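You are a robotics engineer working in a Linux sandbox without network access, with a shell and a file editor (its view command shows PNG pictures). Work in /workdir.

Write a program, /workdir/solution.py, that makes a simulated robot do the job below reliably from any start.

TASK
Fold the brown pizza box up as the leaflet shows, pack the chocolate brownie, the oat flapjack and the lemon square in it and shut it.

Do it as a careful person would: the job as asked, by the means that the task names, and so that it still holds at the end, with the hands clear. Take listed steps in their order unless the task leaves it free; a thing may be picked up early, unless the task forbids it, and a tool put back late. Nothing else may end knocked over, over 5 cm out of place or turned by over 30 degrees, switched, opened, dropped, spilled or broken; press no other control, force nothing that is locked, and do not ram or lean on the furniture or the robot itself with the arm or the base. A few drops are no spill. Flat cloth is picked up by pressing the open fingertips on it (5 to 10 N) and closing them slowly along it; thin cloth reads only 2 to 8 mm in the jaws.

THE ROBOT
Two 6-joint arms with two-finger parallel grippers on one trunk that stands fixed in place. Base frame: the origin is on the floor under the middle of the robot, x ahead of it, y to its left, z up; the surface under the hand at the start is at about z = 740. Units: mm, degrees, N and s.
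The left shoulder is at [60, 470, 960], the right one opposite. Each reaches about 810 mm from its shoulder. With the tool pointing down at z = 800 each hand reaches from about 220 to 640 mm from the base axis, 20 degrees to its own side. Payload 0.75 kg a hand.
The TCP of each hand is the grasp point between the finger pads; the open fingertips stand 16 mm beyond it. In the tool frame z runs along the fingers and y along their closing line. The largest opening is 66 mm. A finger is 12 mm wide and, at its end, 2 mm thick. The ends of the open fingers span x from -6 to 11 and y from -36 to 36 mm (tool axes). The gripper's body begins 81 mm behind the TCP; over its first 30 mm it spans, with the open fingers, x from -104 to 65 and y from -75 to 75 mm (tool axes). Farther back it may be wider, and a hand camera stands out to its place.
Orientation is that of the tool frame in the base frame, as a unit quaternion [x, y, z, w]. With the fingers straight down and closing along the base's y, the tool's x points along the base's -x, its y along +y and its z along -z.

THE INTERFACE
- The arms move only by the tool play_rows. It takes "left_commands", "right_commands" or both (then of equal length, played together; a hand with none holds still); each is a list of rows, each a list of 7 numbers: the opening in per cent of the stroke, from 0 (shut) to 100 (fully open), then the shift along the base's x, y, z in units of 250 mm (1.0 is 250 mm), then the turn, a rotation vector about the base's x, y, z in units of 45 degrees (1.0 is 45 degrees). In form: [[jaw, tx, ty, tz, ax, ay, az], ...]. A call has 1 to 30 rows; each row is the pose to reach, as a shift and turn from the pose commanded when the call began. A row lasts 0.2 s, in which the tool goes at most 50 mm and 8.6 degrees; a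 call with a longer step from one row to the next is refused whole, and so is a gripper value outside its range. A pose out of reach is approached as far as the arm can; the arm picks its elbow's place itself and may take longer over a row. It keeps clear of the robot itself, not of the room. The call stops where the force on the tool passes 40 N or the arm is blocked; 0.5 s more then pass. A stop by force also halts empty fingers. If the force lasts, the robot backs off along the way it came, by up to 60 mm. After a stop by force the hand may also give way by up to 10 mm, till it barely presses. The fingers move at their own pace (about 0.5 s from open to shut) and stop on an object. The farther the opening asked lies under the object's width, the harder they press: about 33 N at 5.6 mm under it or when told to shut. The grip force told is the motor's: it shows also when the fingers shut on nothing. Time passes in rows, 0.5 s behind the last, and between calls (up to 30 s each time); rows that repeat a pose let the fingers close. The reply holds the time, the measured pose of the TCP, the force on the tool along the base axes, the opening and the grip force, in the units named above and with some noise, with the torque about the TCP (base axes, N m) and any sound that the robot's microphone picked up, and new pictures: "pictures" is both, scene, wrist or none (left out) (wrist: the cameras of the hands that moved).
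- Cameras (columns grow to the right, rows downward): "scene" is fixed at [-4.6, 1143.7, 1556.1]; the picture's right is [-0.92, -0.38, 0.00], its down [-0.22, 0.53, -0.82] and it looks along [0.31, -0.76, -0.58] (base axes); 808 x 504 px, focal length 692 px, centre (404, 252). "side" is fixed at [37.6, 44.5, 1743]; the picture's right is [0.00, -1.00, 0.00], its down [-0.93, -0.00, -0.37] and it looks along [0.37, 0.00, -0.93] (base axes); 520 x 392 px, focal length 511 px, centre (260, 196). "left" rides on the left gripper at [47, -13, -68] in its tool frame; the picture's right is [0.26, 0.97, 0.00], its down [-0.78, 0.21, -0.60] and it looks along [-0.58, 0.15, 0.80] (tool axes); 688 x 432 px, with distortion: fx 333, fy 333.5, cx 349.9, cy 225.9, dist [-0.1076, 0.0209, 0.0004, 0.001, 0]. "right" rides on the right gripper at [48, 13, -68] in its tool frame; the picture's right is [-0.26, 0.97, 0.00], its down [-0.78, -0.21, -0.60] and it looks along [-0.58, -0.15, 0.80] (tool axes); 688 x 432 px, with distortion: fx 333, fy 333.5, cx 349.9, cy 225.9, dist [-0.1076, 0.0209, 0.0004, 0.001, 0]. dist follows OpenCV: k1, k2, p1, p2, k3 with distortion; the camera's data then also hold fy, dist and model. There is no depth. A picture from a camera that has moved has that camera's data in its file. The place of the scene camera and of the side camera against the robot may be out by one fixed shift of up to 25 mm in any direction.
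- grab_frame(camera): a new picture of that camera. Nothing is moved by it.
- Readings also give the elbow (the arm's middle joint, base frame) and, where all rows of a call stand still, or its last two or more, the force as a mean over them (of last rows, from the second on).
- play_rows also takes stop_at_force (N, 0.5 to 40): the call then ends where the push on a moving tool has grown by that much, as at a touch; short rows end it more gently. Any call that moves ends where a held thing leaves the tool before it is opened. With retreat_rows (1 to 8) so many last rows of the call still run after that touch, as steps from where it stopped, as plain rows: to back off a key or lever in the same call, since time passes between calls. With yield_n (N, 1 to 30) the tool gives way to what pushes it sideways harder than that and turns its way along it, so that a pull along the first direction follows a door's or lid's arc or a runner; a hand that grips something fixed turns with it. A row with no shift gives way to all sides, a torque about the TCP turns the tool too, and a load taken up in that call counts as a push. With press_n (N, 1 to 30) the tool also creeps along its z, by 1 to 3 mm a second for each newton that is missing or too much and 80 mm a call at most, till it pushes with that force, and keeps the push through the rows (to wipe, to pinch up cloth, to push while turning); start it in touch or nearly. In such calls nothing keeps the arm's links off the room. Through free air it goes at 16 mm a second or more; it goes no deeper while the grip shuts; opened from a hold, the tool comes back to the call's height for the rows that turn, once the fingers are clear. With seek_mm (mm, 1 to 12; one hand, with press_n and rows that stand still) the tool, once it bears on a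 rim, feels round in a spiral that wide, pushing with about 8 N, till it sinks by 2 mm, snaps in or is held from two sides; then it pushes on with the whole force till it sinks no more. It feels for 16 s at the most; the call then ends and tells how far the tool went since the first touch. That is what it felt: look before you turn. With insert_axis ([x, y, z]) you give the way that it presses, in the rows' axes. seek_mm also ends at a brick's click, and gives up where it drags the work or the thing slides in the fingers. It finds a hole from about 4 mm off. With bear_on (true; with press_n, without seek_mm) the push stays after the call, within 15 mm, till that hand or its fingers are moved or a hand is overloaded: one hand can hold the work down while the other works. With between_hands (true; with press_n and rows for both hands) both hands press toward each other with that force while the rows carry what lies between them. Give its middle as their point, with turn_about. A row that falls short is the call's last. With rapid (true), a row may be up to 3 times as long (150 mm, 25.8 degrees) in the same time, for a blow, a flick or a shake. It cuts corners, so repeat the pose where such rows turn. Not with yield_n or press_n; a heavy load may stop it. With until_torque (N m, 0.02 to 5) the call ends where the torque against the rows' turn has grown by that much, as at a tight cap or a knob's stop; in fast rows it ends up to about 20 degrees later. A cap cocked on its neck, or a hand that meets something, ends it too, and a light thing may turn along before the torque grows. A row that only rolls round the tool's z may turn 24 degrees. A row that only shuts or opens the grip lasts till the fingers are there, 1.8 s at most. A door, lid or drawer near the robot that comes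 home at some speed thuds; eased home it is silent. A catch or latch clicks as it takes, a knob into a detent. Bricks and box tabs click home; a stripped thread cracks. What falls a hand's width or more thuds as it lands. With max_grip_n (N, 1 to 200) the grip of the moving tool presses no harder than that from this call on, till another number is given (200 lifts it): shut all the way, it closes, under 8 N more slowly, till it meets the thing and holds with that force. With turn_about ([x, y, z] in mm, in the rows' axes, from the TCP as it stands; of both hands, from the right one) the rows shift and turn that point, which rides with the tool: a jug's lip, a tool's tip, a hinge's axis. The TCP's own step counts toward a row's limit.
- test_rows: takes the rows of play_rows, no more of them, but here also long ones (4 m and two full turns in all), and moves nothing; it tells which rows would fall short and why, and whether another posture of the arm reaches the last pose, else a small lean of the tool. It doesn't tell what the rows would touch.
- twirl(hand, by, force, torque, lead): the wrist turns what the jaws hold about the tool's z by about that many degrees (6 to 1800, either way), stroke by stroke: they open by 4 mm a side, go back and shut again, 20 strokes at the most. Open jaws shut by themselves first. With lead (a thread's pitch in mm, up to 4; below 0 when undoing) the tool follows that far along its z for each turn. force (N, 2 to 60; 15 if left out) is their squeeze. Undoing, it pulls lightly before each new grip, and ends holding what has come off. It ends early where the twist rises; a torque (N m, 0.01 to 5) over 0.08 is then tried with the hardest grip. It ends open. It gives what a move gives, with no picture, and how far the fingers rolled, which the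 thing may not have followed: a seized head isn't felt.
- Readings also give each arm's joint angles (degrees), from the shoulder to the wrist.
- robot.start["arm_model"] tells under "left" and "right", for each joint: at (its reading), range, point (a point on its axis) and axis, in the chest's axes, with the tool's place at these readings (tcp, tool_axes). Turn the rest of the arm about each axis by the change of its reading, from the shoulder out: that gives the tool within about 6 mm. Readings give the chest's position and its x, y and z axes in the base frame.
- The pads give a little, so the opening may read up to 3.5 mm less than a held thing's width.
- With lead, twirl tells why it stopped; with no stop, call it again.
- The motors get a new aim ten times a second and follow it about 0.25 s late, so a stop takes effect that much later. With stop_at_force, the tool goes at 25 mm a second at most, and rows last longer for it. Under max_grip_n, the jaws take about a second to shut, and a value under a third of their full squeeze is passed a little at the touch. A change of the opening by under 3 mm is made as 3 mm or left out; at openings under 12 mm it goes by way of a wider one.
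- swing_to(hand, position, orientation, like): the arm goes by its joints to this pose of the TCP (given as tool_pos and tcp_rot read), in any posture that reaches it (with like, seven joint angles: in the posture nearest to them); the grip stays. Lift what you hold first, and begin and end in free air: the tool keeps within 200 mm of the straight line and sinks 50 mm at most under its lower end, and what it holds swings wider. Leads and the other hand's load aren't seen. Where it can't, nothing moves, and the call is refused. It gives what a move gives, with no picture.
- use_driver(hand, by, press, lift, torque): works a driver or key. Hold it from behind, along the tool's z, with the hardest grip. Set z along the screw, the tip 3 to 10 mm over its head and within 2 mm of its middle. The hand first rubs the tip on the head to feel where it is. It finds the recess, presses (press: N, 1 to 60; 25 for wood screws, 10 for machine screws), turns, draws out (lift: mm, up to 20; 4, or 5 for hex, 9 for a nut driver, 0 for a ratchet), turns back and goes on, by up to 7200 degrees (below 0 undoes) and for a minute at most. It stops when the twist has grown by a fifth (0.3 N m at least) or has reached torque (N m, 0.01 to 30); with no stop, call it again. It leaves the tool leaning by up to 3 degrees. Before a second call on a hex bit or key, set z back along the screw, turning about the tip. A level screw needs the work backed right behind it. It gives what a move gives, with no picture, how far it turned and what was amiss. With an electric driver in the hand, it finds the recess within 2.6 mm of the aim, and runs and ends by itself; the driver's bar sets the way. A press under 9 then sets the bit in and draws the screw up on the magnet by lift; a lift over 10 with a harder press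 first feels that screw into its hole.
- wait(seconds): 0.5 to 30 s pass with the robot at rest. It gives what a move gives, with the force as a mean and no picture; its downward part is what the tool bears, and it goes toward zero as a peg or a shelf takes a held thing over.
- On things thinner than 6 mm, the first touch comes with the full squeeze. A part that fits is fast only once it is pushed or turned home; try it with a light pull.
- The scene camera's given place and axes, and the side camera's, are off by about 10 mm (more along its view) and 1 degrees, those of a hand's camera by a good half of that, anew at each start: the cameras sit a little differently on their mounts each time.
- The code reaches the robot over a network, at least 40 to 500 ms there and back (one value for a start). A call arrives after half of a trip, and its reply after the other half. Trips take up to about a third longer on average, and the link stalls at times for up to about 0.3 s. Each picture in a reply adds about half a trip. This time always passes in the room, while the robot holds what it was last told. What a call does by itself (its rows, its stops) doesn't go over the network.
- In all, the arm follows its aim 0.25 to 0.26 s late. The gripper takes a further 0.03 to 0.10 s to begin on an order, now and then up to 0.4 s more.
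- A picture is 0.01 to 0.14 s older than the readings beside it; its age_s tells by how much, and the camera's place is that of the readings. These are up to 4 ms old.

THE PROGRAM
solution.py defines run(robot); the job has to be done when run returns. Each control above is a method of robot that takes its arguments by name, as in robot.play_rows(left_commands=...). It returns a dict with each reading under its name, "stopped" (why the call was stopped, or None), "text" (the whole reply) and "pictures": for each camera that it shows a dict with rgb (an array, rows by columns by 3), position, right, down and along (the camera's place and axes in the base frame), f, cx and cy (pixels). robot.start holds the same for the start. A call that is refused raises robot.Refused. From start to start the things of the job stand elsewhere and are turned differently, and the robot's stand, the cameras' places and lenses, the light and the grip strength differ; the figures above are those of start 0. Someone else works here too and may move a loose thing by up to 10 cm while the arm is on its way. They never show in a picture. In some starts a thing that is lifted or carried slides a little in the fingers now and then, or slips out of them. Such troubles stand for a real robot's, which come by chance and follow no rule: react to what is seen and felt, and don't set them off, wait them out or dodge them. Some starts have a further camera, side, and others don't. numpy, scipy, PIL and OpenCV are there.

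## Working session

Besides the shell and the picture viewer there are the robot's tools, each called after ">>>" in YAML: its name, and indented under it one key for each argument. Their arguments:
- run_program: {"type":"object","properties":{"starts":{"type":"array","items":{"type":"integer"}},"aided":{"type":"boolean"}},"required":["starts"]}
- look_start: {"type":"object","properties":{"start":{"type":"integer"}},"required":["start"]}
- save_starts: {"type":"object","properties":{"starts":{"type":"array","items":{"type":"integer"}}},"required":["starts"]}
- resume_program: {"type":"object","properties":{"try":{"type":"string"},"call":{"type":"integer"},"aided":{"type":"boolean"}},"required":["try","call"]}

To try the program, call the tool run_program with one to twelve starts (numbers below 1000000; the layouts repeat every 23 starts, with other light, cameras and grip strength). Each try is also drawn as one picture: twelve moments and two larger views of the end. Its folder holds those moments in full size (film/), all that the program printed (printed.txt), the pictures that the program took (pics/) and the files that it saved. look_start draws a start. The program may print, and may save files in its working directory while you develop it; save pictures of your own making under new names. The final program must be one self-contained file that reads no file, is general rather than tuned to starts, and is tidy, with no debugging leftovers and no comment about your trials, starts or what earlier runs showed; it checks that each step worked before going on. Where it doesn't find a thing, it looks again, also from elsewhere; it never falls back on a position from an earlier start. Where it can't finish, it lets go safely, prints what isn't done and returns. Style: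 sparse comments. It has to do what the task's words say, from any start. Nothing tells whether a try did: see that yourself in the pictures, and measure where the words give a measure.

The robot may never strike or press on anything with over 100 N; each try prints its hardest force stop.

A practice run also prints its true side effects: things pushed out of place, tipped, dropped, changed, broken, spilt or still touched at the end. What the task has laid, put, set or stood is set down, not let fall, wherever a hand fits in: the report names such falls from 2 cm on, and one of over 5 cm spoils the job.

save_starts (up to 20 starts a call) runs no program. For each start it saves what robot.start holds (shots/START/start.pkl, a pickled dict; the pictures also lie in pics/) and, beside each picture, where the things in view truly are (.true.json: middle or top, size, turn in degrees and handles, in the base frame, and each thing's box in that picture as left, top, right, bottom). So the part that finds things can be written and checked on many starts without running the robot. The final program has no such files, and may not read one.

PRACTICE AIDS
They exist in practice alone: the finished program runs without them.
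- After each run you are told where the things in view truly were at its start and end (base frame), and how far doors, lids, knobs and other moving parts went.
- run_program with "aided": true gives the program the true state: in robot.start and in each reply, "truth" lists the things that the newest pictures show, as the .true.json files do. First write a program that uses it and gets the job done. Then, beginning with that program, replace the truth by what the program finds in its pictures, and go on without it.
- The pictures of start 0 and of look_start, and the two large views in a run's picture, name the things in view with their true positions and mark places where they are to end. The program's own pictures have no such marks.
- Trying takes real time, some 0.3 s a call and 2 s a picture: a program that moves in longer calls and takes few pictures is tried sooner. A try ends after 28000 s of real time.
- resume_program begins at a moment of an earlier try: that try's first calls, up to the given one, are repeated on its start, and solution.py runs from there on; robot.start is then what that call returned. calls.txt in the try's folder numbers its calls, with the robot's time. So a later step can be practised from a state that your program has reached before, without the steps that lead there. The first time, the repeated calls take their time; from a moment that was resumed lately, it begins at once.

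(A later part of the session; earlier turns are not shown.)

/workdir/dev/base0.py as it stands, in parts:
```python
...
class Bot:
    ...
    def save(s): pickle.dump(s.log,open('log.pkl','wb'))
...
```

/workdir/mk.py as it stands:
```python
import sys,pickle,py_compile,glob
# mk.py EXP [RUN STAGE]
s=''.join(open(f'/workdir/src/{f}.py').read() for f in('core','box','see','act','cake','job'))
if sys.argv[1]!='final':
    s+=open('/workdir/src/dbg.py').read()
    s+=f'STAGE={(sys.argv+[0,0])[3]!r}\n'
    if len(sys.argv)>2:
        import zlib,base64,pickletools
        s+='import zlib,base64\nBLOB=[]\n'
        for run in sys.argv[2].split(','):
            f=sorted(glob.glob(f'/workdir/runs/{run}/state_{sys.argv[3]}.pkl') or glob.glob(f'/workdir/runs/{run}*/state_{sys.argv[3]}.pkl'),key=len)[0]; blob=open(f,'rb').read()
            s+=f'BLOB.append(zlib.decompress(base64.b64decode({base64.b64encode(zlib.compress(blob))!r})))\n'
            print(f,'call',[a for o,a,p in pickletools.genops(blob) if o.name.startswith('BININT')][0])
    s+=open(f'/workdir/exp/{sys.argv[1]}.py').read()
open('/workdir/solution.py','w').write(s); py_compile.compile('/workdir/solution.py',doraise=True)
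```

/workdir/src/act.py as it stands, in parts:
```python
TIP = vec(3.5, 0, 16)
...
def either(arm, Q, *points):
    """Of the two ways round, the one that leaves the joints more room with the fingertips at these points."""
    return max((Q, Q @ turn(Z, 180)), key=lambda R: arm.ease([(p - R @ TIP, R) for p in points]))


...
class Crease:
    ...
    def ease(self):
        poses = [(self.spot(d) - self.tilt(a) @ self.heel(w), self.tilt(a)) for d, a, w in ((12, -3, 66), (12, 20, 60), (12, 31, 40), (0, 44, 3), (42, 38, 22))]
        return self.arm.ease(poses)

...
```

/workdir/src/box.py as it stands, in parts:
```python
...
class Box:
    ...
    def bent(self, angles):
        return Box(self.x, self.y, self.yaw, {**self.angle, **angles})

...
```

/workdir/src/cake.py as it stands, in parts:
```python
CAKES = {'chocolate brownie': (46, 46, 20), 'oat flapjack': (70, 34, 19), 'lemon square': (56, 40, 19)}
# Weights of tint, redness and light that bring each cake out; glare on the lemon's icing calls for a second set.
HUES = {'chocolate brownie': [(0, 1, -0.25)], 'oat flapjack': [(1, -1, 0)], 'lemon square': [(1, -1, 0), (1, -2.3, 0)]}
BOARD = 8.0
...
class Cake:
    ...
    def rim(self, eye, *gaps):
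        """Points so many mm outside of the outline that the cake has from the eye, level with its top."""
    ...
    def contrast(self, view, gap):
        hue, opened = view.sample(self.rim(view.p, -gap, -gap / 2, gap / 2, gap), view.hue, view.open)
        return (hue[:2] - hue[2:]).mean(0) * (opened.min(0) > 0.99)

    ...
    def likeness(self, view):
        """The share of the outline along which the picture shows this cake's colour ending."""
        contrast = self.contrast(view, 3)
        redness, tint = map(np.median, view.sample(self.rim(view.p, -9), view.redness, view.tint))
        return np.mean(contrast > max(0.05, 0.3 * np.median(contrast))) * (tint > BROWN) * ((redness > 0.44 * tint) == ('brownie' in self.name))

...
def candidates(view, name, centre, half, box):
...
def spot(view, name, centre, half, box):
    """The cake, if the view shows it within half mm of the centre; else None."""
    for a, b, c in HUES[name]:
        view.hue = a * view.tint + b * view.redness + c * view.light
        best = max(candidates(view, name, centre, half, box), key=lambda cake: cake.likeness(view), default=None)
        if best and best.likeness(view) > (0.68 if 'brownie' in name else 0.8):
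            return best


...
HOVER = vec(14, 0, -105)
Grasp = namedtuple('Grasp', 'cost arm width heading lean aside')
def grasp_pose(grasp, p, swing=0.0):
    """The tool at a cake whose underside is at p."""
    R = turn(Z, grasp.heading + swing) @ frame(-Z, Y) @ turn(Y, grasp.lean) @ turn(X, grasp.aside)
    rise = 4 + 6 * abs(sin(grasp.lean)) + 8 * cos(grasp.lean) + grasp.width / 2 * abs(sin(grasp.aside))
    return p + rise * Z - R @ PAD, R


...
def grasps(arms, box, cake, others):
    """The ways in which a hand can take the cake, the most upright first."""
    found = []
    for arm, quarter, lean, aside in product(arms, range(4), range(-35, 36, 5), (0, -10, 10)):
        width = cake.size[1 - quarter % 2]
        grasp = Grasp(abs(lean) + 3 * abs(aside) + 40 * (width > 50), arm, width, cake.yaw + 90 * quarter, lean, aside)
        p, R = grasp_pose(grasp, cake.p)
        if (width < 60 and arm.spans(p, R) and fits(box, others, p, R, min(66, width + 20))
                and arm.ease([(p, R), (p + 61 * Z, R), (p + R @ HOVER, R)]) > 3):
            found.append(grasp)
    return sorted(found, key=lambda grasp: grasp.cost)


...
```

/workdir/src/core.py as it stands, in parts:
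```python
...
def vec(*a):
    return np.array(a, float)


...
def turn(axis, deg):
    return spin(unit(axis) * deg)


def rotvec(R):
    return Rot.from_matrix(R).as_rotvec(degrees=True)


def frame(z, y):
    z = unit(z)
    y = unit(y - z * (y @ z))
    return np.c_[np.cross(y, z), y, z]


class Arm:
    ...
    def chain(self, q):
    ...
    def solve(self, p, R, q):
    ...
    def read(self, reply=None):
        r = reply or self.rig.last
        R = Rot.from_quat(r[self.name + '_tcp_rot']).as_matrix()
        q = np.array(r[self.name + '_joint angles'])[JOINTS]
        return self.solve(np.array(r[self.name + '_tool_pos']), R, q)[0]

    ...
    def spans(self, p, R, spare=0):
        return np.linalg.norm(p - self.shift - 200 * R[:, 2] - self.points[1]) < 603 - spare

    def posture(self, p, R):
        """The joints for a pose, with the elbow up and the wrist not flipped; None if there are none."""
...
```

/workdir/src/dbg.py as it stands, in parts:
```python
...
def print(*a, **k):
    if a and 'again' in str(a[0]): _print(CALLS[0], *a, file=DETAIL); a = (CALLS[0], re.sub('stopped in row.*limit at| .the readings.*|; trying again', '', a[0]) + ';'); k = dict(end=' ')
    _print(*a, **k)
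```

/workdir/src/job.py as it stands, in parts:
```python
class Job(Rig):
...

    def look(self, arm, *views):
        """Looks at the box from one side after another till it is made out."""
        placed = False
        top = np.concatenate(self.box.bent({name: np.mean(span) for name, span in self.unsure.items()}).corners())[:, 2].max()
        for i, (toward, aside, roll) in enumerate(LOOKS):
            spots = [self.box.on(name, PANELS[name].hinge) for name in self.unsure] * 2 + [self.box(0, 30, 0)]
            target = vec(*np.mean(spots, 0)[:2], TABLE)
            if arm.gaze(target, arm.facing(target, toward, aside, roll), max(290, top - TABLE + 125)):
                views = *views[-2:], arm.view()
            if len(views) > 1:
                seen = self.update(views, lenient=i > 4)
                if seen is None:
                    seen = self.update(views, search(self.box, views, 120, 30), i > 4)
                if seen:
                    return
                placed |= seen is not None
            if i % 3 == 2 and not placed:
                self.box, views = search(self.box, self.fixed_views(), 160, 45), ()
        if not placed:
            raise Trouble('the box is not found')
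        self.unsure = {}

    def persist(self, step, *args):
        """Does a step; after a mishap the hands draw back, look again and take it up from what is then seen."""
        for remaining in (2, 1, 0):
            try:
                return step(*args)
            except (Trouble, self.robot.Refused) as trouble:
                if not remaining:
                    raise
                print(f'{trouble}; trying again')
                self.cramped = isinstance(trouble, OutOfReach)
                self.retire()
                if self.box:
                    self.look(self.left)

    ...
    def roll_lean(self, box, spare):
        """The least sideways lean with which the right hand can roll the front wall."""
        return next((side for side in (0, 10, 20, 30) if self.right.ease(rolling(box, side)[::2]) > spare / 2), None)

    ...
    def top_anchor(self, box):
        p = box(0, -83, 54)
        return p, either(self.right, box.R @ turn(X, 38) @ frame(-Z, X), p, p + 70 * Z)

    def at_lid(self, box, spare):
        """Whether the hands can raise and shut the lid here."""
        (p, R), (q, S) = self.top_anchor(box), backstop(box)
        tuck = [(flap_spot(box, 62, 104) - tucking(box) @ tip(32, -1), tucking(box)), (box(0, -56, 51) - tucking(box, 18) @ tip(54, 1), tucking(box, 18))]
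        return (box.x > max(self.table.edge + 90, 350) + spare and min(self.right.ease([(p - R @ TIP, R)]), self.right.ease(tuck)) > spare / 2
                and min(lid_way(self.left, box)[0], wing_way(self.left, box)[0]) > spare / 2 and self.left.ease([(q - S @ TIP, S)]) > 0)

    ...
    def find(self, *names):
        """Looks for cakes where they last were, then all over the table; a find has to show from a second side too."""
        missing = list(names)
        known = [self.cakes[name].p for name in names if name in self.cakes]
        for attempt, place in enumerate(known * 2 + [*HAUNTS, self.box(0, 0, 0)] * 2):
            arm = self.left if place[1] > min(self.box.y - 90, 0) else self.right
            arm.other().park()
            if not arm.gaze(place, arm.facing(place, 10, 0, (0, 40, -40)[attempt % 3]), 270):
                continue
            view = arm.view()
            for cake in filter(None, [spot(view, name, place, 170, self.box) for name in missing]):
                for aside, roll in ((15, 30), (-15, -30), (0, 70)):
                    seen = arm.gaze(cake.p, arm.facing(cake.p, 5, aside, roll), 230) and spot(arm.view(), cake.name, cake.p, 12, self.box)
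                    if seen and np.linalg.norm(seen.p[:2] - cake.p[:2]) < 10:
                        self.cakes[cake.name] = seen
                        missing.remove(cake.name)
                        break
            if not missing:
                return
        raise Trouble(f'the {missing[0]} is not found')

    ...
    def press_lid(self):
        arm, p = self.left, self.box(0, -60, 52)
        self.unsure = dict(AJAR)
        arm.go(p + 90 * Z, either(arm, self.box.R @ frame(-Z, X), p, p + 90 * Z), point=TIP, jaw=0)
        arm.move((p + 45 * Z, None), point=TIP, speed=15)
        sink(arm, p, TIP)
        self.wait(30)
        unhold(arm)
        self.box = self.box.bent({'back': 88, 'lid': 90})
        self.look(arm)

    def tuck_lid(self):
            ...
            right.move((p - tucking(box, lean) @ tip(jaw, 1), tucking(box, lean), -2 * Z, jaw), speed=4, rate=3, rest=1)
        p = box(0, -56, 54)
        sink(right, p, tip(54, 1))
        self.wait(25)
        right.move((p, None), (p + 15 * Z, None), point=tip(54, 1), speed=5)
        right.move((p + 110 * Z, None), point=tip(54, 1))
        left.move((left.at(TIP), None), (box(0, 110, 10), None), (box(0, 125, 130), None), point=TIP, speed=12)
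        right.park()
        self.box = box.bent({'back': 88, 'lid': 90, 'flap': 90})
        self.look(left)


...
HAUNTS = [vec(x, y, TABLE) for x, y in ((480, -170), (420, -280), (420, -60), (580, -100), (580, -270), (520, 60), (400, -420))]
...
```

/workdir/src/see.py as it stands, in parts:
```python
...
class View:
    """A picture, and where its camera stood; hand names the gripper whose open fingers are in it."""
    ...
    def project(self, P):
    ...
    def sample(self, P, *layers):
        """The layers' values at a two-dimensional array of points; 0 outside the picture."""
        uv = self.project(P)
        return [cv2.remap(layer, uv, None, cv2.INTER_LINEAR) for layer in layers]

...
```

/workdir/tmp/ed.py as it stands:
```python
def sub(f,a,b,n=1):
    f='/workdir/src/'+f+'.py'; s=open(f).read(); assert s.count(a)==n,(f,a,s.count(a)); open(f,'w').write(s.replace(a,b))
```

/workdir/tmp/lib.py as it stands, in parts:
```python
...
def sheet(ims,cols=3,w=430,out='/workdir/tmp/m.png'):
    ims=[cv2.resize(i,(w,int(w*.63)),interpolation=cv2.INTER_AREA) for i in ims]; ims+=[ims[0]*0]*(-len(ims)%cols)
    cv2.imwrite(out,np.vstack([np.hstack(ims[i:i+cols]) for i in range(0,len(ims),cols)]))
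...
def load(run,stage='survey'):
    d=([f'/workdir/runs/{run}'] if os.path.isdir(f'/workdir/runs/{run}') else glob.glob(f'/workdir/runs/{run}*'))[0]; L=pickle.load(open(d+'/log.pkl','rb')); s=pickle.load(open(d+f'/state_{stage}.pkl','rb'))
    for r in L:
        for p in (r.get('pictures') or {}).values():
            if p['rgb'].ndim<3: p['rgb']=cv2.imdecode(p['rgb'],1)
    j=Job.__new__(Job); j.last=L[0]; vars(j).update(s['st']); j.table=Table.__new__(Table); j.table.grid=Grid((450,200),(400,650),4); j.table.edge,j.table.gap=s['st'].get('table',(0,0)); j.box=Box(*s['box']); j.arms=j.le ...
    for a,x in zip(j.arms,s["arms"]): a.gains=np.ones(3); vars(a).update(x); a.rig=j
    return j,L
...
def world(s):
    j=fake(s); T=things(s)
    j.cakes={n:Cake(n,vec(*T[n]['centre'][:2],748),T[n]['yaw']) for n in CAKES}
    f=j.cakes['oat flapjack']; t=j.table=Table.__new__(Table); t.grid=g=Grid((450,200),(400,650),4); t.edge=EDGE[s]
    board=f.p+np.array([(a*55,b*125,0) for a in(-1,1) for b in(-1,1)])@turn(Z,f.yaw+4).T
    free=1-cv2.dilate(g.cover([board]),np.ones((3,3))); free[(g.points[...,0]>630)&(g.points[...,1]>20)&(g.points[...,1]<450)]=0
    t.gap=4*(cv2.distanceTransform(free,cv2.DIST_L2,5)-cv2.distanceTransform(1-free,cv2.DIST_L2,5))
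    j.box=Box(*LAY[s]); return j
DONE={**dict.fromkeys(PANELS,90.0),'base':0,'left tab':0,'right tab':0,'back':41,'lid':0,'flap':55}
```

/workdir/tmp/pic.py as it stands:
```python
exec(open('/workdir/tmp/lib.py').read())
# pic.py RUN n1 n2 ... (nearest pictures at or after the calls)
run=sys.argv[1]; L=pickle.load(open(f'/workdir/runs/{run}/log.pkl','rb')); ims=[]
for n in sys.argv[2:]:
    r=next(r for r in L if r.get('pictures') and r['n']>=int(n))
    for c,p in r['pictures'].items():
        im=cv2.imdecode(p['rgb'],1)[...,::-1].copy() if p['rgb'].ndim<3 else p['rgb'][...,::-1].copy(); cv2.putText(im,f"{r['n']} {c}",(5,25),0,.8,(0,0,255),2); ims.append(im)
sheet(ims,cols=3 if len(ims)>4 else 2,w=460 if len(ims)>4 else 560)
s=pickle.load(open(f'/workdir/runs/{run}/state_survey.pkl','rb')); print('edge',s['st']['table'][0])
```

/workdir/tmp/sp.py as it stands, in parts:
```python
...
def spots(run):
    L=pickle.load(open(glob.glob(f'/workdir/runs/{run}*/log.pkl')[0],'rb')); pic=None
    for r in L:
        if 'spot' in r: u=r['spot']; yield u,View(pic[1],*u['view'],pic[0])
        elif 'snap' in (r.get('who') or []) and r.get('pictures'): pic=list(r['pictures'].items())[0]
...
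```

View /workdir/tmp/m.png

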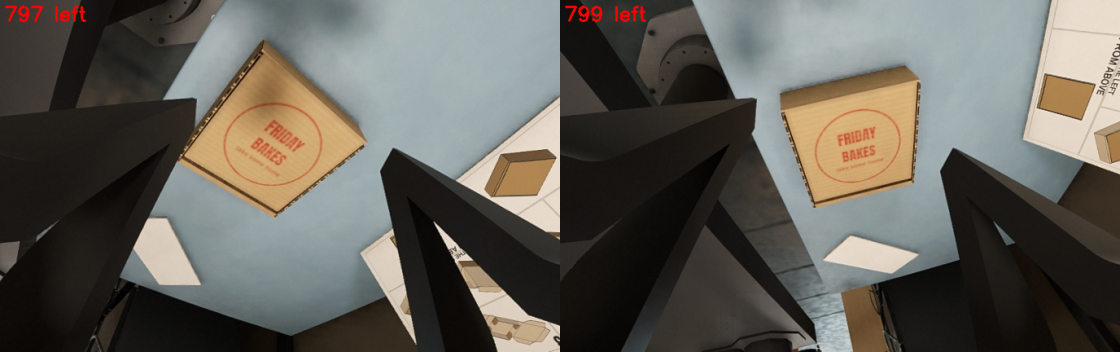

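```bash
cd /workdir; python3 tmp/pic.py 105_start37 635 665 763 766 795 797; cat tmp/bench.py; cat tmp/mkspots.py; ls tmp/*.pkl
```

```text
edge 264.0
exec(open('/workdir/tmp/lib.py').read())
from multiprocessing import Pool
D=pickle.load(open('/workdir/tmp/spots.pkl','rb'))
J=[(k,i) for k in D for i,s in enumerate(D[k]) if os.environ.get('C','lemon') in s['name']]
def green_blue(v):
    if not hasattr(v,'gb'): v.gb=np.exp(v.light)*(1-np.exp(v.redness-v.tint))/np.percentile(np.exp(v.light),80)
    return v.gb
H={'old':lambda v:v.tint-v.redness,'k1':lambda v:v.tint-2*v.redness,'k15':lambda v:v.tint-2.5*v.redness,'k2':lambda v:v.tint-3*v.redness,'k1l':lambda v:v.tint-2*v.redness+.15*v.light}
def one(a):
    s=D[a[0]][a[1]]; v=View(dict(s['pic'],rgb=cv2.imdecode(s['pic']['rgb'],1)),*s['view'],s['gains'],s['hand']); box=Box(*s['box']); t=s['truth']; out=[]
    for k in sys.argv[1:]:
        pass
        c=spot(v,s['name'],s['centre'],s['half'],box)
        out.append(None if c is None else (np.linalg.norm(c.p[:2]-t['centre'][:2]),abs((c.yaw-t['yaw']+90)%180-90),c.likeness(v),c.p[2]+c.size[2]/2-t['centre'][2],*(c.p[:2]-t['centre'][:2])))
    return out
if __name__=='__main__':
    R=Pool(2).map(one,J,8); pickle.dump((J,R),open('/workdir/tmp/bench.pkl','wb'))
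    for i,k in enumerate(sys.argv[1:]):
        A=np.array([r[i] for r in R if r[i]]); ok=(A[:,0]<14)
        print(k,len(J),'found',ok.sum(),'wrong',(~ok).sum(),'yaw',np.percentile(A[ok,1],[50,90,99]),'like',np.percentile(A[ok,2],[2,10,50]),'zbad',(abs(A[ok,3])>3).sum(),'shift',np.percentile([np.hypot(r[i][4]-r[0][4],r[i][5]-r[0][5]) for r in R if r[i] and r[0]],[50,90,99]))
    for a,r in zip(J,R):
        if len({x is None for x in r})>1 or any(x and x[0]>14 for x in r): s=D[a[0]][a[1]]; print(a[0][-10:],s['n'],s['name'][:3],s['half'],*[f'{x[0]:.0f}/{x[2]:.2f}' if x else '-' for x in r],end=' | ')
exec(open('/workdir/tmp/lib.py').read())
out=pickle.load(open('/workdir/tmp/spots.pkl','rb')) if os.path.exists('/workdir/tmp/spots.pkl') else {}
for run in sys.argv[1:]:
    f=f'/workdir/runs/{run}/log.pkl'
    if run in out or not os.path.exists(f): continue
    L=pickle.load(open(f,'rb')); S=[]; last=None
    sf=f'/workdir/runs/{run}/state_back_wall.pkl'; gains={a['name']:a.get('gains',np.ones(3)) for a in pickle.load(open(sf,'rb'))['arms']} if os.path.exists(sf) else {}
    for r in L:
        if r.get('pictures') and set(r['pictures'])&{'left','right'}: last=r
        if 'spot' in r and last and r['spot']['truth']:
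            h=list(last['pictures'])[0]; S.append(dict(r['spot'],hand=h,pic=last['pictures'][h],gains=gains.get(h,np.ones(3))))
    out[run]=S[:45]
pickle.dump(out,open('/workdir/tmp/spots.pkl','wb')); print({k:len(v) for k,v in out.items() if v})
tmp/100_start29.pkl
tmp/bench.pkl
tmp/pnp.pkl
tmp/spots.pkl
tmp/sv_093_start2.pkl
tmp/sv_093_start3.pkl
tmp/sv_093_start5.pkl
tmp/sv_093_start8.pkl
tmp/sv_093_start9.pkl
tmp/sv_100_start24.pkl
tmp/sv_100_start30.pkl
tmp/sv_100_start31.pkl
tmp/sv_100_start35.pkl
tmp/sv_100_start36.pkl
tmp/sv_100_start43.pkl
tmp/sv_100_start45.pkl
tmp/sv_101_start25.pkl
tmp/sv_101_start26.pkl
tmp/sv_101_start27.pkl
tmp/sv_101_start28.pkl
tmp/sv_101_start29.pkl
tmp/sv_101_start30.pkl
tmp/sv_101_start43.pkl
tmp/sv_101_start45.pkl
```

View /workdir/tmp/m.png

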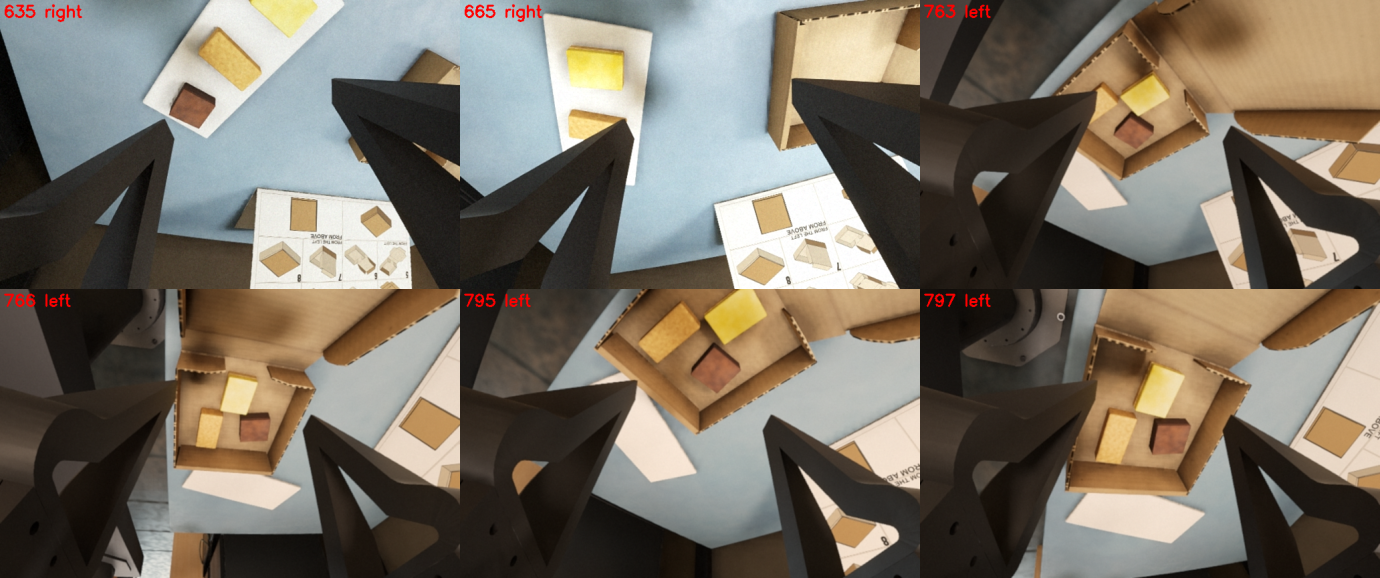

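```bash
cd /workdir; python3 tmp/mkspots.py $(ls runs | grep -E '^10[25]_') >/dev/null; cat > tmp/r3.py <<'EOF'
exec(open('/workdir/tmp/lib.py').read())
D=pickle.load(open('/workdir/tmp/spots.pkl','rb')); ims=[]
for s in D['105_start37']:
    if 'lemon' in s['name'] and s['n'] in(763,766,770,797):
        v=View(dict(s['pic'],rgb=cv2.imdecode(s['pic']['rgb'],1)),*s['view'],s['gains'],s['hand']); box=Box(*s['box']); t=s['truth']; name=s['name']
        for a,b,c in HUES[name]:
            v.hue=a*v.tint+b*v.redness+c*v.light
            for k in list(candidates(v,name,s['centre'],s['half'],box))[:2]:
                r,ti=map(np.median, v.sample(k.rim(v.p,-9),v.redness,v.tint))
                print(s['n'],b,k.p[:2]-t['centre'][:2],round(k.yaw-t['yaw']),round(k.likeness(v),2),'red %.2f tint %.2f'%(r,ti),k.contrast(v,3)[::3])
            u,w=v.project(np.array(t['centre'],float)).astype(int); h=v.hue[max(w-70,0):w+70,u-110:u+110]
            ims.append(cv2.cvtColor(np.uint8(np.clip((h-np.median(h))*400+100,0,255)),cv2.COLOR_GRAY2BGR))
print(s['gains']); sheet(ims,4,300)
EOF
python3 tmp/r3.py
```

```text
763 -1 [-13.6    7.88] 38 0.62 red 0.17 tint 0.82 [ 0.14  0.11  0.29  0.11  0.03 -0.08  0.09  0.    0.03  0.04  0.02  0.33  0.09  0.07  0.14  0.1 ]
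763 -2.3 [ 8.44 -1.29] -2 0.79 red 0.07 tint 0.55 [0.34 0.36 0.37 0.43 0.57 0.56 0.49 0.5  0.26 0.2  0.18 0.54 0.19 0.08 0.07 0.04]
766 -2.3 [-26.75 -68.71] 14 0.65 red 0.16 tint 0.67 [ 0.03  0.1   0.11  0.06  0.12  0.11  0.08  0.09  0.01  0.04  0.16  0.15  0.07  0.02 -0.02  0.05]
766 -2.3 [ 5.55 -3.22] 1 0.71 red 0.04 tint 0.32 [ 0.36  0.37  0.36  0.4   0.36  0.32  0.24  0.25 -0.05  0.02  0.02  0.14  0.32  0.09  0.1   0.07]
797 -2.3 [ 8.83 -0.43] 0 0.75 red 0.06 tint 0.39 [0.21 0.25 0.28 0.47 0.69 0.61 0.5  0.52 0.17 0.12 0.14 0.27 0.06 0.03 0.03 0.02]
[0.96 1.   0.99]
```

View /workdir/tmp/m.png

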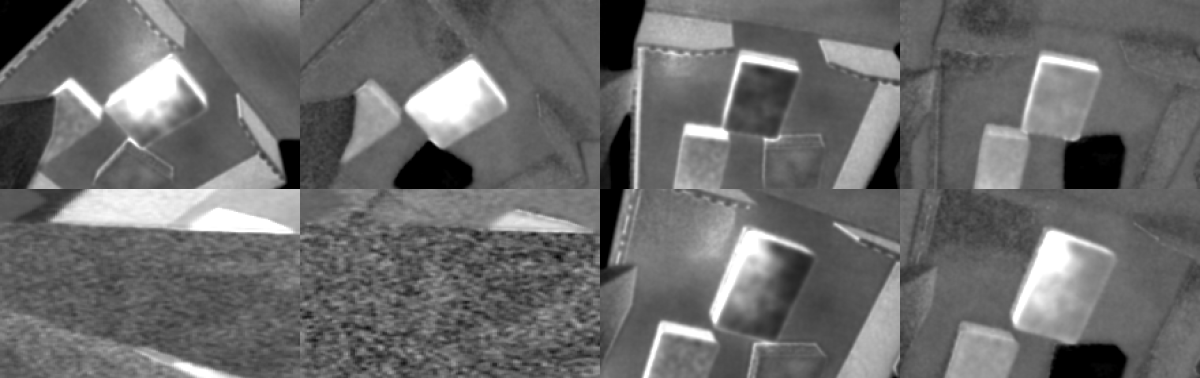

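```bash
cd /workdir; cat > tmp/bench2.py <<'EOF'
exec(open('/workdir/tmp/lib.py').read())
from multiprocessing import Pool
D=pickle.load(open('/workdir/tmp/spots.pkl','rb'))
J=[(k,i) for k in D for i,s in enumerate(D[k]) if 'lemon' in s['name']]
HS=[(1,-1,0),(1,-2.3,0),(.3,-2.3,.15),(.5,-3,0),(0,-2,.3)]
def one(a):
    s=D[a[0]][a[1]]; v=View(dict(s['pic'],rgb=cv2.imdecode(s['pic']['rgb'],1)),*s['view'],s['gains'],s['hand']); box=Box(*s['box']); t=s['truth']; out=[]
    for a,b,c in HS:
        v.hue=a*v.tint+b*v.redness+c*v.light
        k=max(candidates(v,s['name'],s['centre'],s['half'],box),key=lambda k:k.likeness(v),default=None)
        out.append((np.linalg.norm(k.p[:2]-t['centre'][:2]),abs((k.yaw-t['yaw']+90)%180-90),k.likeness(v),np.linalg.norm(k.p[:2]-s['centre'][:2])) if k else (999,0,0,999))
        if len(out)==1 and out[0][2]>.8: out+=[(999,0,0,999)]*4; break
    return out
if __name__=='__main__':
    R=np.array(Pool(2).map(one,J,8)); np.save('/workdir/tmp/b2.npy',R); print(len(R),'first ok',((R[:,0,2]>.8)&(R[:,0,0]<14)).sum(),'wrong',((R[:,0,2]>.8)&(R[:,0,0]>=14)).sum())
    rest=R[:,0,2]<=.8
    for i in range(1,5):
        for th in(.8,.68): m=rest&(R[:,i,2]>th); print(HS[i],th,'ok',(m&(R[:,i,0]<14)).sum(),'wrong',(m&(R[:,i,0]>=14)).sum(),'wrong near',(m&(R[:,i,0]>=14)&(R[:,i,3]<15)).sum(),'yaw',np.percentile(R[m&(R[:,i,0]<14),i,1],[50,90,100]))
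    for a,r in zip(J,R):
        if r[0,2]<=.8 and r[1,2]<=.8 and (r[:,0]<14).any(): print(a[0][-10:],D[a[0]][a[1]]['n'],*[f'{x[0]:.0f}/{x[2]:.2f}' for x in r])
EOF
time python3 tmp/bench2.py
```

```text
235 first ok 168 wrong 0
(1, -2.3, 0) 0.8 ok 11 wrong 0 wrong near 0 yaw [0.24 1.36 1.83]
(1, -2.3, 0) 0.68 ok 21 wrong 0 wrong near 0 yaw [0.5  1.83 2.6 ]
(0.3, -2.3, 0.15) 0.8 ok 6 wrong 0 wrong near 0 yaw [1.26 2.26 2.98]
(0.3, -2.3, 0.15) 0.68 ok 16 wrong 1 wrong near 0 yaw [1.26 2.33 2.98]
(0.5, -3, 0) 0.8 ok 8 wrong 0 wrong near 0 yaw [1.25 1.56 2.09]
(0.5, -3, 0) 0.68 ok 17 wrong 0 wrong near 0 yaw [1.07 1.43 2.09]
(0, -2, 0.3) 0.8 ok 4 wrong 0 wrong near 0 yaw [1.03 1.6  1.72]
(0, -2, 0.3) 0.68 ok 15 wrong 2 wrong near 0 yaw [1.1  2.15 2.8 ]
00_start43 665 3/0.75 2/0.75 4/0.48 3/0.67 999/0.00
01_start25 751 85/0.50 7/0.67 99/0.67 99/0.67 99/0.69
01_start25 758 999/0.00 999/0.00 7/0.50 7/0.50 12/0.44
01_start25 765 313/0.50 6/0.58 4/0.85 4/0.85 4/0.79
01_start30 682 4/0.60 4/0.58 275/0.00 322/0.00 274/0.00
01_start30 779 12/0.00 13/0.00 999/0.00 999/0.00 999/0.00
01_start43 688 3/0.77 2/0.77 999/0.00 2/0.62 999/0.00
02_start25 817 84/0.50 7/0.73 10/0.73 8/0.73 6/0.79
02_start30 699 4/0.69 5/0.65 275/0.00 346/0.00 275/0.00
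02_start32 658 3/0.79 3/0.79 132/0.00 999/0.00 133/0.00
02_start32 665 4/0.54 9/0.46 999/0.00 999/0.00 999/0.00
05_start37 642 5/0.62 5/0.62 257/0.00 258/0.00 257/0.00
05_start37 763 16/0.62 9/0.79 10/0.77 9/0.81 75/0.69
05_start37 766 999/0.00 6/0.71 80/0.71 7/0.83 16/0.56
05_start37 773 6/0.73 6/0.73 77/0.52 16/0.52 77/0.54
05_start37 786 70/0.52 8/0.77 9/0.75 9/0.77 11/0.75
05_start37 797 999/0.00 9/0.75 10/0.75 9/0.75 12/0.77
05_start40 570 3/0.79 2/0.79 999/0.00 999/0.00 999/0.00
real	2m57.887s
user	5m47.737s
sys	0m2.575s
```

```bash
cd /workdir; cat > tmp/r4.py <<'EOF'
exec(open('/workdir/tmp/lib.py').read())
j,L=load('105_start23','back_wall'); a=j.right; print(a.range.T)
for q in range(4):
    g=Grasp(0,a,34,-36+90*q,-5,0); p,R=grasp_pose(g,vec(401.8,-195.7,748))
    print(q,a.posture(p,R),a.posture(p+R@HOVER,R),a.ease([(p,R),(p+61*Z,R),(p+R@HOVER,R)]))
EOF
python3 tmp/r4.py
```

```text
[[-175. -104.    2. -175. -105. -175.]
 [ 175.   70.  178.  175.  126.  175.]]
0 [40.4  34.34 99.07 -6.74 45.61 81.03] [43.38 22.17 96.53 -5.59 60.5  82.06] 32.655346471435934
1 None None -1
2 [  36.77   35.39   96.98    6.25   49.27 -111.43] None 31.61158863913218
3 [ 39.05  36.79  94.17  -1.58  53.83 165.98] [ 39.76  29.84  83.58  -1.28  71.38 166.18] 5.824918916510654
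```

```bash
cd /workdir; cat >> tmp/r4.py <<'EOF'
g=Grasp(0,a,34,-36+180,-5,0); p,R=grasp_pose(g,vec(401.8,-195.7,748)); p=p+R@HOVER-a.shift
d = p - 200 * R[:, 2] - a.points[1]
q = vec(-np.degrees(np.arctan2(d[1], d[0])), 20, 70, 0, 70, 0)
S = a.chain(q)[1].T @ R
q[5] = (np.degrees(np.arctan2(S[0, 1] - S[1, 0], S[0, 0] + S[1, 1])) + 180) % 360 - 180
print(q,a.solve(p,R,q),a.chain(q)[0],p, a.axes, a.q0)
for s in (1,-1):
    q1=q.copy(); q1[5]*=s; print(q1[5], np.linalg.norm(rotvec(a.chain(q1)[1].T@R)), a.solve(p,R,q1))
EOF
python3 tmp/r4.py | tail -n +7
```

```text
[-33.94  20.    70.     0.    70.   177.96] (array([ 33.95,  25.48,  91.03,   5.13,  65.27, 175.  ]), np.float64(254.39387910530058)) [ 497.14 -764.2  1033.79] [ 420.41 -207.68  872.27] [[ 0.    0.    1.  ]
 [-0.66  0.75  0.  ]
 [-0.66  0.75  0.  ]
 [ 0.75  0.65 -0.11]
 [-0.66  0.75  0.  ]
 [-0.01 -0.01 -1.  ]] [41.01  8.78 87.29  0.01 84.81 40.75]
177.96088692959688 25.27454648540766 (array([ 33.95,  25.48,  91.03,   5.13,  65.27, 175.  ]), np.float64(254.39387910530058))
-177.96088692959688 24.948695107629526 (array([  33.96,   25.48,   91.02,    5.13,   65.28, -112.3 ]), np.float64(0.00320920000590209))
```

```bash
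cd /workdir; cat > tmp/e1.py <<'EOF'
exec(open('/workdir/tmp/ed.py').read())
sub('core',"q = vec(-np.degrees(np.arctan2(d[1], d[0])), 20, 70, 0, 70, 0)","q = vec(self.axes[0, 2] * np.degrees(np.arctan2(d[1], d[0])), 20, 70, 0, 70, 0)")
sub('cake',"arm.ease([(p, R), (p + 61 * Z, R), (p + R @ HOVER, R)]) > 3","arm.ease([(p + R @ HOVER, R), (p, R), (p + 61 * Z, R)]) > 3")
sub('cake','''# Weights of tint, redness and light that bring each cake out; glare on the lemon's icing calls for a second set.
HUES = {'chocolate brownie': [(0, 1, -0.25)], 'oat flapjack': [(1, -1, 0)], 'lemon square': [(1, -1, 0), (1, -2.3, 0)]}''',
'''# Weights of tint, redness and light that bring each cake out, and the likeness asked for; glare on the icing calls for a second set.
HUES = {'chocolate brownie': [(0, 1, -0.25, 0.68)], 'oat flapjack': [(1, -1, 0, 0.8)], 'lemon square': [(1, -1, 0, 0.8), (1, -2.3, 0, 0.69)]}''')
sub('cake',"for a, b, c in HUES[name]:","for a, b, c, enough in HUES[name]:")
sub('cake',"(0.68 if 'brownie' in name else 0.8):","enough:")
sub('job',"""        for attempt, place in enumerate(known * 2 + [*HAUNTS, self.box(0, 0, 0)] * 2):""","""        places = known * 2 + [*HAUNTS, self.box(0, 0, 0)] * 2
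        for attempt, place in enumerate(places):""")
sub('job',"""                        missing.remove(cake.name)
""","""                        missing.remove(cake.name)
                        places.insert(attempt + 1, seen.p)
""")
sub('job',"for remaining in (2, 1, 0):","for remaining in range(4, -1, -1):")
sub('job',"def look(self, arm, *views):","def look(self, arm, *views, least=2):")
sub('job',"if len(views) > 1:","if len(views) >= least:")
sub('job',"""        self.box = self.box.bent({'back': 88, 'lid': 90})
        self.look(arm)""","""        self.box = self.box.bent({'back': 88, 'lid': 90})
        self.look(arm, least=3)""")
sub('job',"""'flap': 90})
        self.look(left)""","""'flap': 90})
        self.look(left, least=3)""")
EOF
python3 tmp/e1.py; python3 tmp/r4.py | head -6; python3 tmp/st.py | cut -c1-200 > tmp/st2.txt; cat tmp/st2.txt | awk '{print}' | sort -k2 | uniq -f1 | head -20; cat tmp/pk.py | head -40
```

```text
[[-175. -104.    2. -175. -105. -175.]
 [ 175.   70.  178.  175.  126.  175.]]
0 [40.4  34.35 99.07 -6.74 45.62 81.03] [43.38 22.16 96.53 -5.6  60.5  82.06] 32.65464528679291
1 [ 38.06  32.95 101.86   2.09  40.44 -17.53] [ 37.16  17.68 103.76   1.78  53.83 -17.88] 34.04866187851643
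2 None None -1
3 None None -1
 7 RS 410,260,0 ears 380,240,-10 IW 390,250,0 FW 390,230,0 top 400,200,0 roll 380,150,20 latch 400,160,0 LW 400,160,0 RW 410,160,0 FL 400,160,0 lid 380,150,0
22 RS 430,230,0 ears 400,220,-10 IW 400,230,0 FW 400,210,0 top 400,200,0 roll 380,150,10 latch 400,150,0 LW 400,150,0 RW 410,150,0 FL 400,150,0 lid 400,120,0
 8 RS 430,230,0 ears 400,220,0 IW 400,220,0 FW 400,200,0 top 400,200,0 roll 400,130,10 latch 400,150,0 LW 400,150,0 RW 410,150,0 FL 400,150,0 lid 390,110,0
 0 RS 430,230,0 ears 400,220,0 IW 400,220,0 FW 400,200,0 top 400,200,0 roll 400,130,10 latch 400,150,0 LW 400,150,0 RW 410,150,0 FL 400,150,0 lid 400,110,0
 5 RS 430,230,0 ears 400,220,0 IW 400,220,0 FW 400,200,0 top 400,200,0 roll 400,130,10 latch 400,150,0 LW 410,150,-10 RW 410,150,0 FL 400,150,0 lid 410,110,0
13 RS 430,230,0 ears 400,220,0 IW 400,220,0 FW 400,200,0 top 400,200,0 roll 400,130,10 latch 400,150,0 LW 410,150,-10 RW 420,150,0 FL 400,150,0 lid 410,110,0
11 RS 430,230,0 ears 400,220,0 IW 400,220,0 FW 400,200,0 top 400,200,0 roll 400,130,10 latch 400,150,0 LW 410,150,0 RW 410,150,0 FL 400,150,0 lid 400,110,0
 4 RS 430,230,0 ears 400,220,0 IW 400,220,0 FW 400,200,0 top 400,200,0 roll 400,130,10 latch 400,150,0 LW 420,150,-10 RW 420,150,0 FL 400,150,0 lid 420,110,0
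18 RS 430,230,0 ears 400,220,0 IW 400,220,0 FW 400,200,0 top 400,200,0 roll 400,130,10 latch 400,150,0 LW 420,150,-10 RW 430,150,0 FL 400,150,0 lid 420,110,0
 2 RS 430,230,0 ears 400,220,0 IW 400,220,0 FW 400,200,0 top 400,200,0 roll 400,130,10 latch 400,150,0 LW 420,150,0 RW 410,150,0 FL 400,150,0 lid 400,110,0
 9 RS 430,230,0 ears 400,220,0 IW 400,220,0 FW 400,200,0 top 400,200,0 roll 400,130,10 latch 400,150,0 LW 430,150,0 RW 410,150,0 FL 400,150,0 lid 400,110,0
 1 RS 430,230,0 ears 400,230,0 IW 400,230,0 FW 400,220,0 top 400,200,0 roll 390,150,10 latch 400,150,0 LW 420,150,-10 RW 420,150,0 FL 400,150,0 lid 420,130,0
 6 RS 430,240,0 ears 390,230,-10 IW 400,240,0 FW 400,220,0 top 400,200,0 roll 390,150,10 latch 400,150,0 LW 400,150,-10 RW 410,150,0 FL 400,150,0 lid 400,140,0
exec(open('/workdir/tmp/lib.py').read())
from multiprocessing import Pool
def one(a):
    s,seed=a; rng=np.random.default_rng(seed*100+s); j=world(s); j.box=Box(400,110,0,DONE); out=[]; t=time.time()
    j.find=lambda *n:None; j.look=lambda *a:None; j.right.park=lambda:None
    def place(wish,suits,near=30):
        g=j.station(wish,suits,(0,-10,10,-20,20)); j.box=g.moved(*(vec(g.x,g.y,g.yaw)+(seed>0)*rng.uniform(-1,1,3)*(6,10,3))); out.append(f'{j.box.x:.0f},{j.box.y:.0f},{j.box.yaw:.0f}')
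    def carry(cake,goal,grasp,swing):
        c=j.cakes[cake.name]=Cake(cake.name,goal+(*rng.normal(0,1.5,2),0),cake.yaw+swing+rng.normal(0,2)); out.append(f'{grasp.arm.name[0]}{cake.name.split()[1][0]}{grasp.lean}/{grasp.aside}')
    j.place=place; j.carry=carry
    try: j.pack()
    except Trouble as e: out.append('FAIL '+str(e))
    return s,*out,'x',[int(abs(j.box.local(c.corners())[:,0]).max()) for c in j.cakes.values()],f'{time.time()-t:.0f}s'
if __name__=='__main__':
    for l in Pool(2).imap(one,[(s,int(sys.argv[1])) for s in ([int(a) for a in sys.argv[2:]] or range(23))]): print(*l,flush=True)
```

```bash
cd /workdir; cat > tmp/r5.py <<'EOF'
exec(open('/workdir/tmp/lib.py').read())
j,L=load('105_start23','back_wall'); rng=np.random.default_rng(0)
for a in j.arms:
    print(a.name,a.axes[0],a.axes[5]@a.R0[:,2]); ok=n=0
    while n<300:
        q=rng.uniform((-10,-10,30,-60,15,-170),(90,60,130,60,110,170)); p,R,_,_=a.chain(q)
        if R[2,2]>-.5 or not a.spans(p+a.shift,R): continue
        n+=1; s=a.posture(p+a.shift,R); ok+=s is not None
    print(ok,n)
EOF
python3 tmp/r5.py; python3 - <<'EOF'
exec(open('/workdir/tmp/ed.py').read())
sub('core',"q[5] = (np.degrees(np.arctan2(S[0, 1] - S[1, 0], S[0, 0] + S[1, 1])) + 180) % 360 - 180","q[5] = np.sign(self.axes[5] @ self.R0[:, 2]) * np.degrees(np.arctan2(S[1, 0] - S[0, 1], S[0, 0] + S[1, 1]))")
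EOF
python3 tmp/r5.py
```

```text
left [ 0.  0. -1.] -0.9999996994435121
294 300
right [0. 0. 1.] 0.9999996651324878
176 300
left [ 0.  0. -1.] -0.9999996994435121
294 300
right [0. 0. 1.] 0.9999996651324878
295 300
```

```bash
cd /workdir; cat > tmp/r6.py <<'EOF'
exec(open('/workdir/tmp/lib.py').read())
new=Arm.posture
src=open('/workdir/src_bak12/core.py').read(); ns={}; exec(src,ns); old=ns['Arm'].posture
j=world(0)
for place in((400,110,0),(380,150,0),(420,130,0),(370,0,0),(370,60,0),(400,0,10),(400,130,10),(400,110,-10)):
    b=Box(*place,DONE); out=[]
    for f in(old,new):
        Arm.posture=f; p,R=j.top_anchor(b); out.append((R[:,0].round(1),round(j.right.ease([(p-R@TIP,R)])),j.at_lid(b,0),j.roll_lean(b,0)))
    print(place,*out)
EOF
python3 tmp/r6.py; python3 tmp/st.py | cut -c1-200 > tmp/st3.txt; diff tmp/st2.txt tmp/st3.txt; time python3 tmp/pk.py 1
```

```text
(400, 110, 0) (array([0. , 0.8, 0.6]), 23, np.True_, 10) (array([0. , 0.8, 0.6]), 23, np.True_, 10)
(380, 150, 0) (array([0. , 0.8, 0.6]), 20, np.True_, 30) (array([0. , 0.8, 0.6]), 20, np.True_, 30)
(420, 130, 0) (array([0. , 0.8, 0.6]), 18, np.True_, 30) (array([0. , 0.8, 0.6]), 18, np.True_, 30)
(370, 0, 0) (array([0. , 0.8, 0.6]), 37, False, 0) (array([ 0. , -0.8, -0.6]), 37, False, 0)
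(370, 60, 0) (array([0. , 0.8, 0.6]), 31, np.True_, 0) (array([ 0. , -0.8, -0.6]), 31, np.True_, 0)
(400, 0, 10) (array([-0.1,  0.8,  0.6]), 29, False, 0) (array([ 0.1, -0.8, -0.6]), 29, False, 0)
(400, 130, 10) (array([-0.1,  0.8,  0.6]), 15, np.True_, 20) (array([-0.1,  0.8,  0.6]), 15, np.True_, 20)
(400, 110, -10) (array([0.1, 0.8, 0.6]), 27, np.True_, 10) (array([0.1, 0.8, 0.6]), 27, np.True_, 10)
0 374,62,-1 rb0/0 373,68,1 366,70,-1 rf20/0 370,70,0 373,60,3 rs10/0 374,66,1 x [67, 43, 57] 12s
1 415,127,2 lb15/-10 414,127,3 407,136,1 rf30/0 411,128,-1 lf0/0 408,121,-1 414,136,1 rs25/-10 407,131,3 x [73, 55, 32] 16s
2 366,82,12 rb-5/0 375,81,13 lb0/0 373,81,13 lb0/0 371,85,13 366,82,7 rf-25/0 365,80,10 370,90,13 rs-5/0 374,75,8 x [69, 33, 64] 16s
3 368,54,-2 rb0/0 367,63,1 369,60,1 rf-10/0 365,55,-3 375,63,-2 rs-20/0 369,53,-3 x [65, 63, 37] 10s
4 414,24,-2 rb-30/0 413,18,1 414,11,0 rf-5/0 410,17,-1 414,21,0 rs-10/0 416,20,-2 x [50, 57, 65] 6s
5 402,70,-2 rb10/0 405,61,1 397,61,1 rf-30/10 400,59,-0 401,66,1 FAIL the lemon square is out of reach x [66, 57, 141] 9s
6 396,121,8 lb20/-10 388,124,9 lb5/-10 396,123,9 385,134,9 rf25/0 387,128,8 lf0/0 389,138,8 389,140,8 rs25/-10 395,125,12 x [58, 66, 31] 17s
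7 372,140,10 lb-25/0 369,150,8 374,135,8 lf15/0 376,136,9 365,148,9 ls-15/0 373,148,12 ls0/-10 366,139,8 x [59, 58, 53] 8s
8 374,103,-2 lb-25/-10 370,108,-0 371,101,0 rf-20/0 368,94,1 374,91,1 rs-20/0 373,103,2 ls5/-10 368,97,-2 x [70, 51, 65] 16s
9 371,87,2 rb5/0 366,80,0 376,90,0 rf25/0 374,89,-2 369,83,0 rs-30/0 375,71,-1 x [52, 50, 61] 9s
10 375,20,1 rb0/0 365,24,-2 369,20,-1 rf0/0 372,19,1 372,18,2 rs-10/0 369,22,0 x [56, 64, 32] 8s
11 366,73,10 rb-20/0 374,89,8 lb0/0 365,78,9 lb0/0 373,72,12 lb0/0 375,88,9 lb0/0 375,74,12 366,72,8 rf-20/0 373,74,12 368,87,8 FAIL the lemon square is out of reach x [71, 46, 91] 26s
12 365,27,2 rb5/0 374,15,-1 lb0/0 376,26,3 370,14,2 rf-5/0 368,15,2 366,11,-0 rs0/0 372,21,-1 ls5/0 365,26,-2 FAIL the lemon square is out of reach x [75, 54, 42] 14s
13 395,-7,-2 rb0/0 400,-7,-3 403,-0,1 rf-5/0 403,6,2 397,8,2 rs25/0 396,-8,-0 x [57, 49, 66] 7s
14 373,3,-0 rb0/0 369,10,2 365,3,-3 rf0/0 376,17,-3 375,8,-0 rs5/0 367,6,0 x [55, 54, 42] 7s
15 372,2,0 rb0/0 372,-2,-2 369,-7,-2 rf10/0 372,3,2 rf5/0 369,8,-1 375,-10,-3 FAIL the lemon square is out of reach x [64, 63, 143] 11s
16 366,8,3 rb0/0 368,1,-1 370,-4,-2 rf-5/0 367,9,1 lf0/0 372,-6,2 lf10/0 374,-1,-1 376,4,2 rs-20/0 372,-1,-1 x [57, 33, 67] 6s
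17 375,-7,1 rb0/0 372,-2,-2 rb10/0 364,8,2 lb-10/10 370,-8,2 366,4,2 rf0/0 373,-9,2 rf-30/0 364,-6,3 374,9,-1 rs0/0 365,6,2 ls0/10 372,-5,-0 x [53, 65, 59] 12s
18 415,9,-1 rb0/0 412,9,-0 415,-9,2 rf10/0 411,0,1 414,3,3 rs0/-10 411,-5,0 x [50, 64, 49] 7s
19 405,5,2 rb0/0 401,-10,0 lb5/0 396,3,1 398,-7,-2 rf0/0 395,3,-3 lf0/0 399,9,2 396,-5,1 rs10/0 405,1,1 FAIL the lemon square is out of reach x [56, 68, 78] 13s
20 374,-9,-1 rb0/0 371,-3,3 372,-9,-0 rf0/0 368,0,-3 365,7,-2 rs0/0 375,2,1 ls15/-10 365,8,1 x [73, 47, 48] 7s
21 372,86,12 rb5/0 369,88,8 364,96,11 rf-25/0 371,94,9 371,81,11 FAIL the lemon square is out of reach x [63, 44, 101] 12s
22 374,114,-1 rb-10/-10 373,112,2 375,111,1 rf-25/0 370,115,0 365,112,1 ls15/0 367,127,-1 x [54, 68, 48] 10s
real	2m11.592s
user	4m18.320s
sys	0m0.173s
```

```bash
cd /workdir; python3 - <<'EOF'
exec(open('/workdir/tmp/lib.py').read())
print((turn(X,38)@frame(-Z,X))[:,0],(turn(X,38)@frame(-Z,-X))[:,0])
s=open('/workdir/tmp/pk.py').read()
s=s.replace("    def place(wish,suits,near=30):\n","    def place(wish,suits,near=30):\n        if out: return\n")
open('/workdir/tmp/pk.py','w').write(s)
EOF
time python3 tmp/pk.py 1;  python3 tmp/pk.py 2 | grep FAIL
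```

```text
[0.   0.79 0.62] [ 0.   -0.79 -0.62]
0 374,62,-1 rb0/0 rf-10/0 rs20/0 x [65, 66, 34] 12s
1 415,127,2 lb15/-10 rf30/0 lf0/0 rs25/-10 x [63, 58, 27] 16s
2 366,82,12 rb-5/0 rf15/0 rs-25/0 x [65, 63, 35] 10s
3 368,54,-2 rb0/0 rf-5/0 rs-20/0 x [65, 62, 35] 9s
4 414,24,-2 rb-30/0 rf5/0 rs0/0 x [51, 61, 53] 6s
5 402,70,-2 rb10/0 rf-15/0 rs-30/0 x [66, 63, 31] 10s
6 396,121,8 lb20/-10 rf35/0 lf0/0 rs20/0 x [68, 52, 64] 15s
7 372,140,10 lb-25/0 lf15/0 ls-15/0 x [54, 51, 59] 8s
8 374,103,-2 lb-25/-10 rf-20/0 rs-25/0 x [64, 53, 63] 15s
9 371,87,2 rb5/0 rf-25/0 rs25/0 x [50, 51, 63] 9s
10 375,20,1 rb0/0 rf0/0 rs10/0 x [63, 65, 27] 8s
11 366,73,10 rb-20/0 rf20/0 rs0/0 x [52, 63, 68] 6s
12 365,27,2 rb5/0 rf0/0 rs-15/0 x [67, 66, 34] 8s
13 395,-7,-2 rb0/0 rf0/0 rs25/0 x [55, 57, 67] 5s
14 373,3,-0 rb0/0 rf0/0 rs5/0 x [62, 54, 22] 6s
15 372,2,0 rb0/0 rf0/0 rs5/0 x [63, 57, 22] 7s
16 366,8,3 rb0/0 rf0/0 rs-15/0 x [53, 63, 66] 4s
17 375,-7,1 rb0/0 rf0/0 rs0/0 x [49, 63, 58] 5s
18 415,9,-1 rb0/0 rf-10/0 rs-5/-10 x [53, 55, 66] 7s
19 405,5,2 rb0/0 rf0/0 rs10/0 x [66, 66, 27] 7s
20 374,-9,-1 rb0/0 rf0/0 rs0/0 x [64, 55, 57] 5s
21 372,86,12 rb5/0 rf-30/0 rs-20/0 x [64, 53, 64] 8s
22 374,114,-1 rb-10/-10 rf-25/0 ls15/0 x [61, 57, 34] 10s
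real	1m41.856s
user	3m15.691s
sys	0m0.159s
```

```bash
cd /workdir; python3 - <<'EOF'
exec(open('/workdir/tmp/ed.py').read())
sub('job',"""        p = box(0, -83, 54)
        return p, either(self.right, box.R @ turn(X, 38) @ frame(-Z, X), p, p + 70 * Z)""","""        return box(0, -83, 54), box.R @ turn(X, 38) @ frame(-Z, X)""")
EOF
python3 tmp/st.py | cut -c1-200 > tmp/st3.txt; diff tmp/st2.txt tmp/st3.txt; python3 mk.py b
```

```text
(no output)
```

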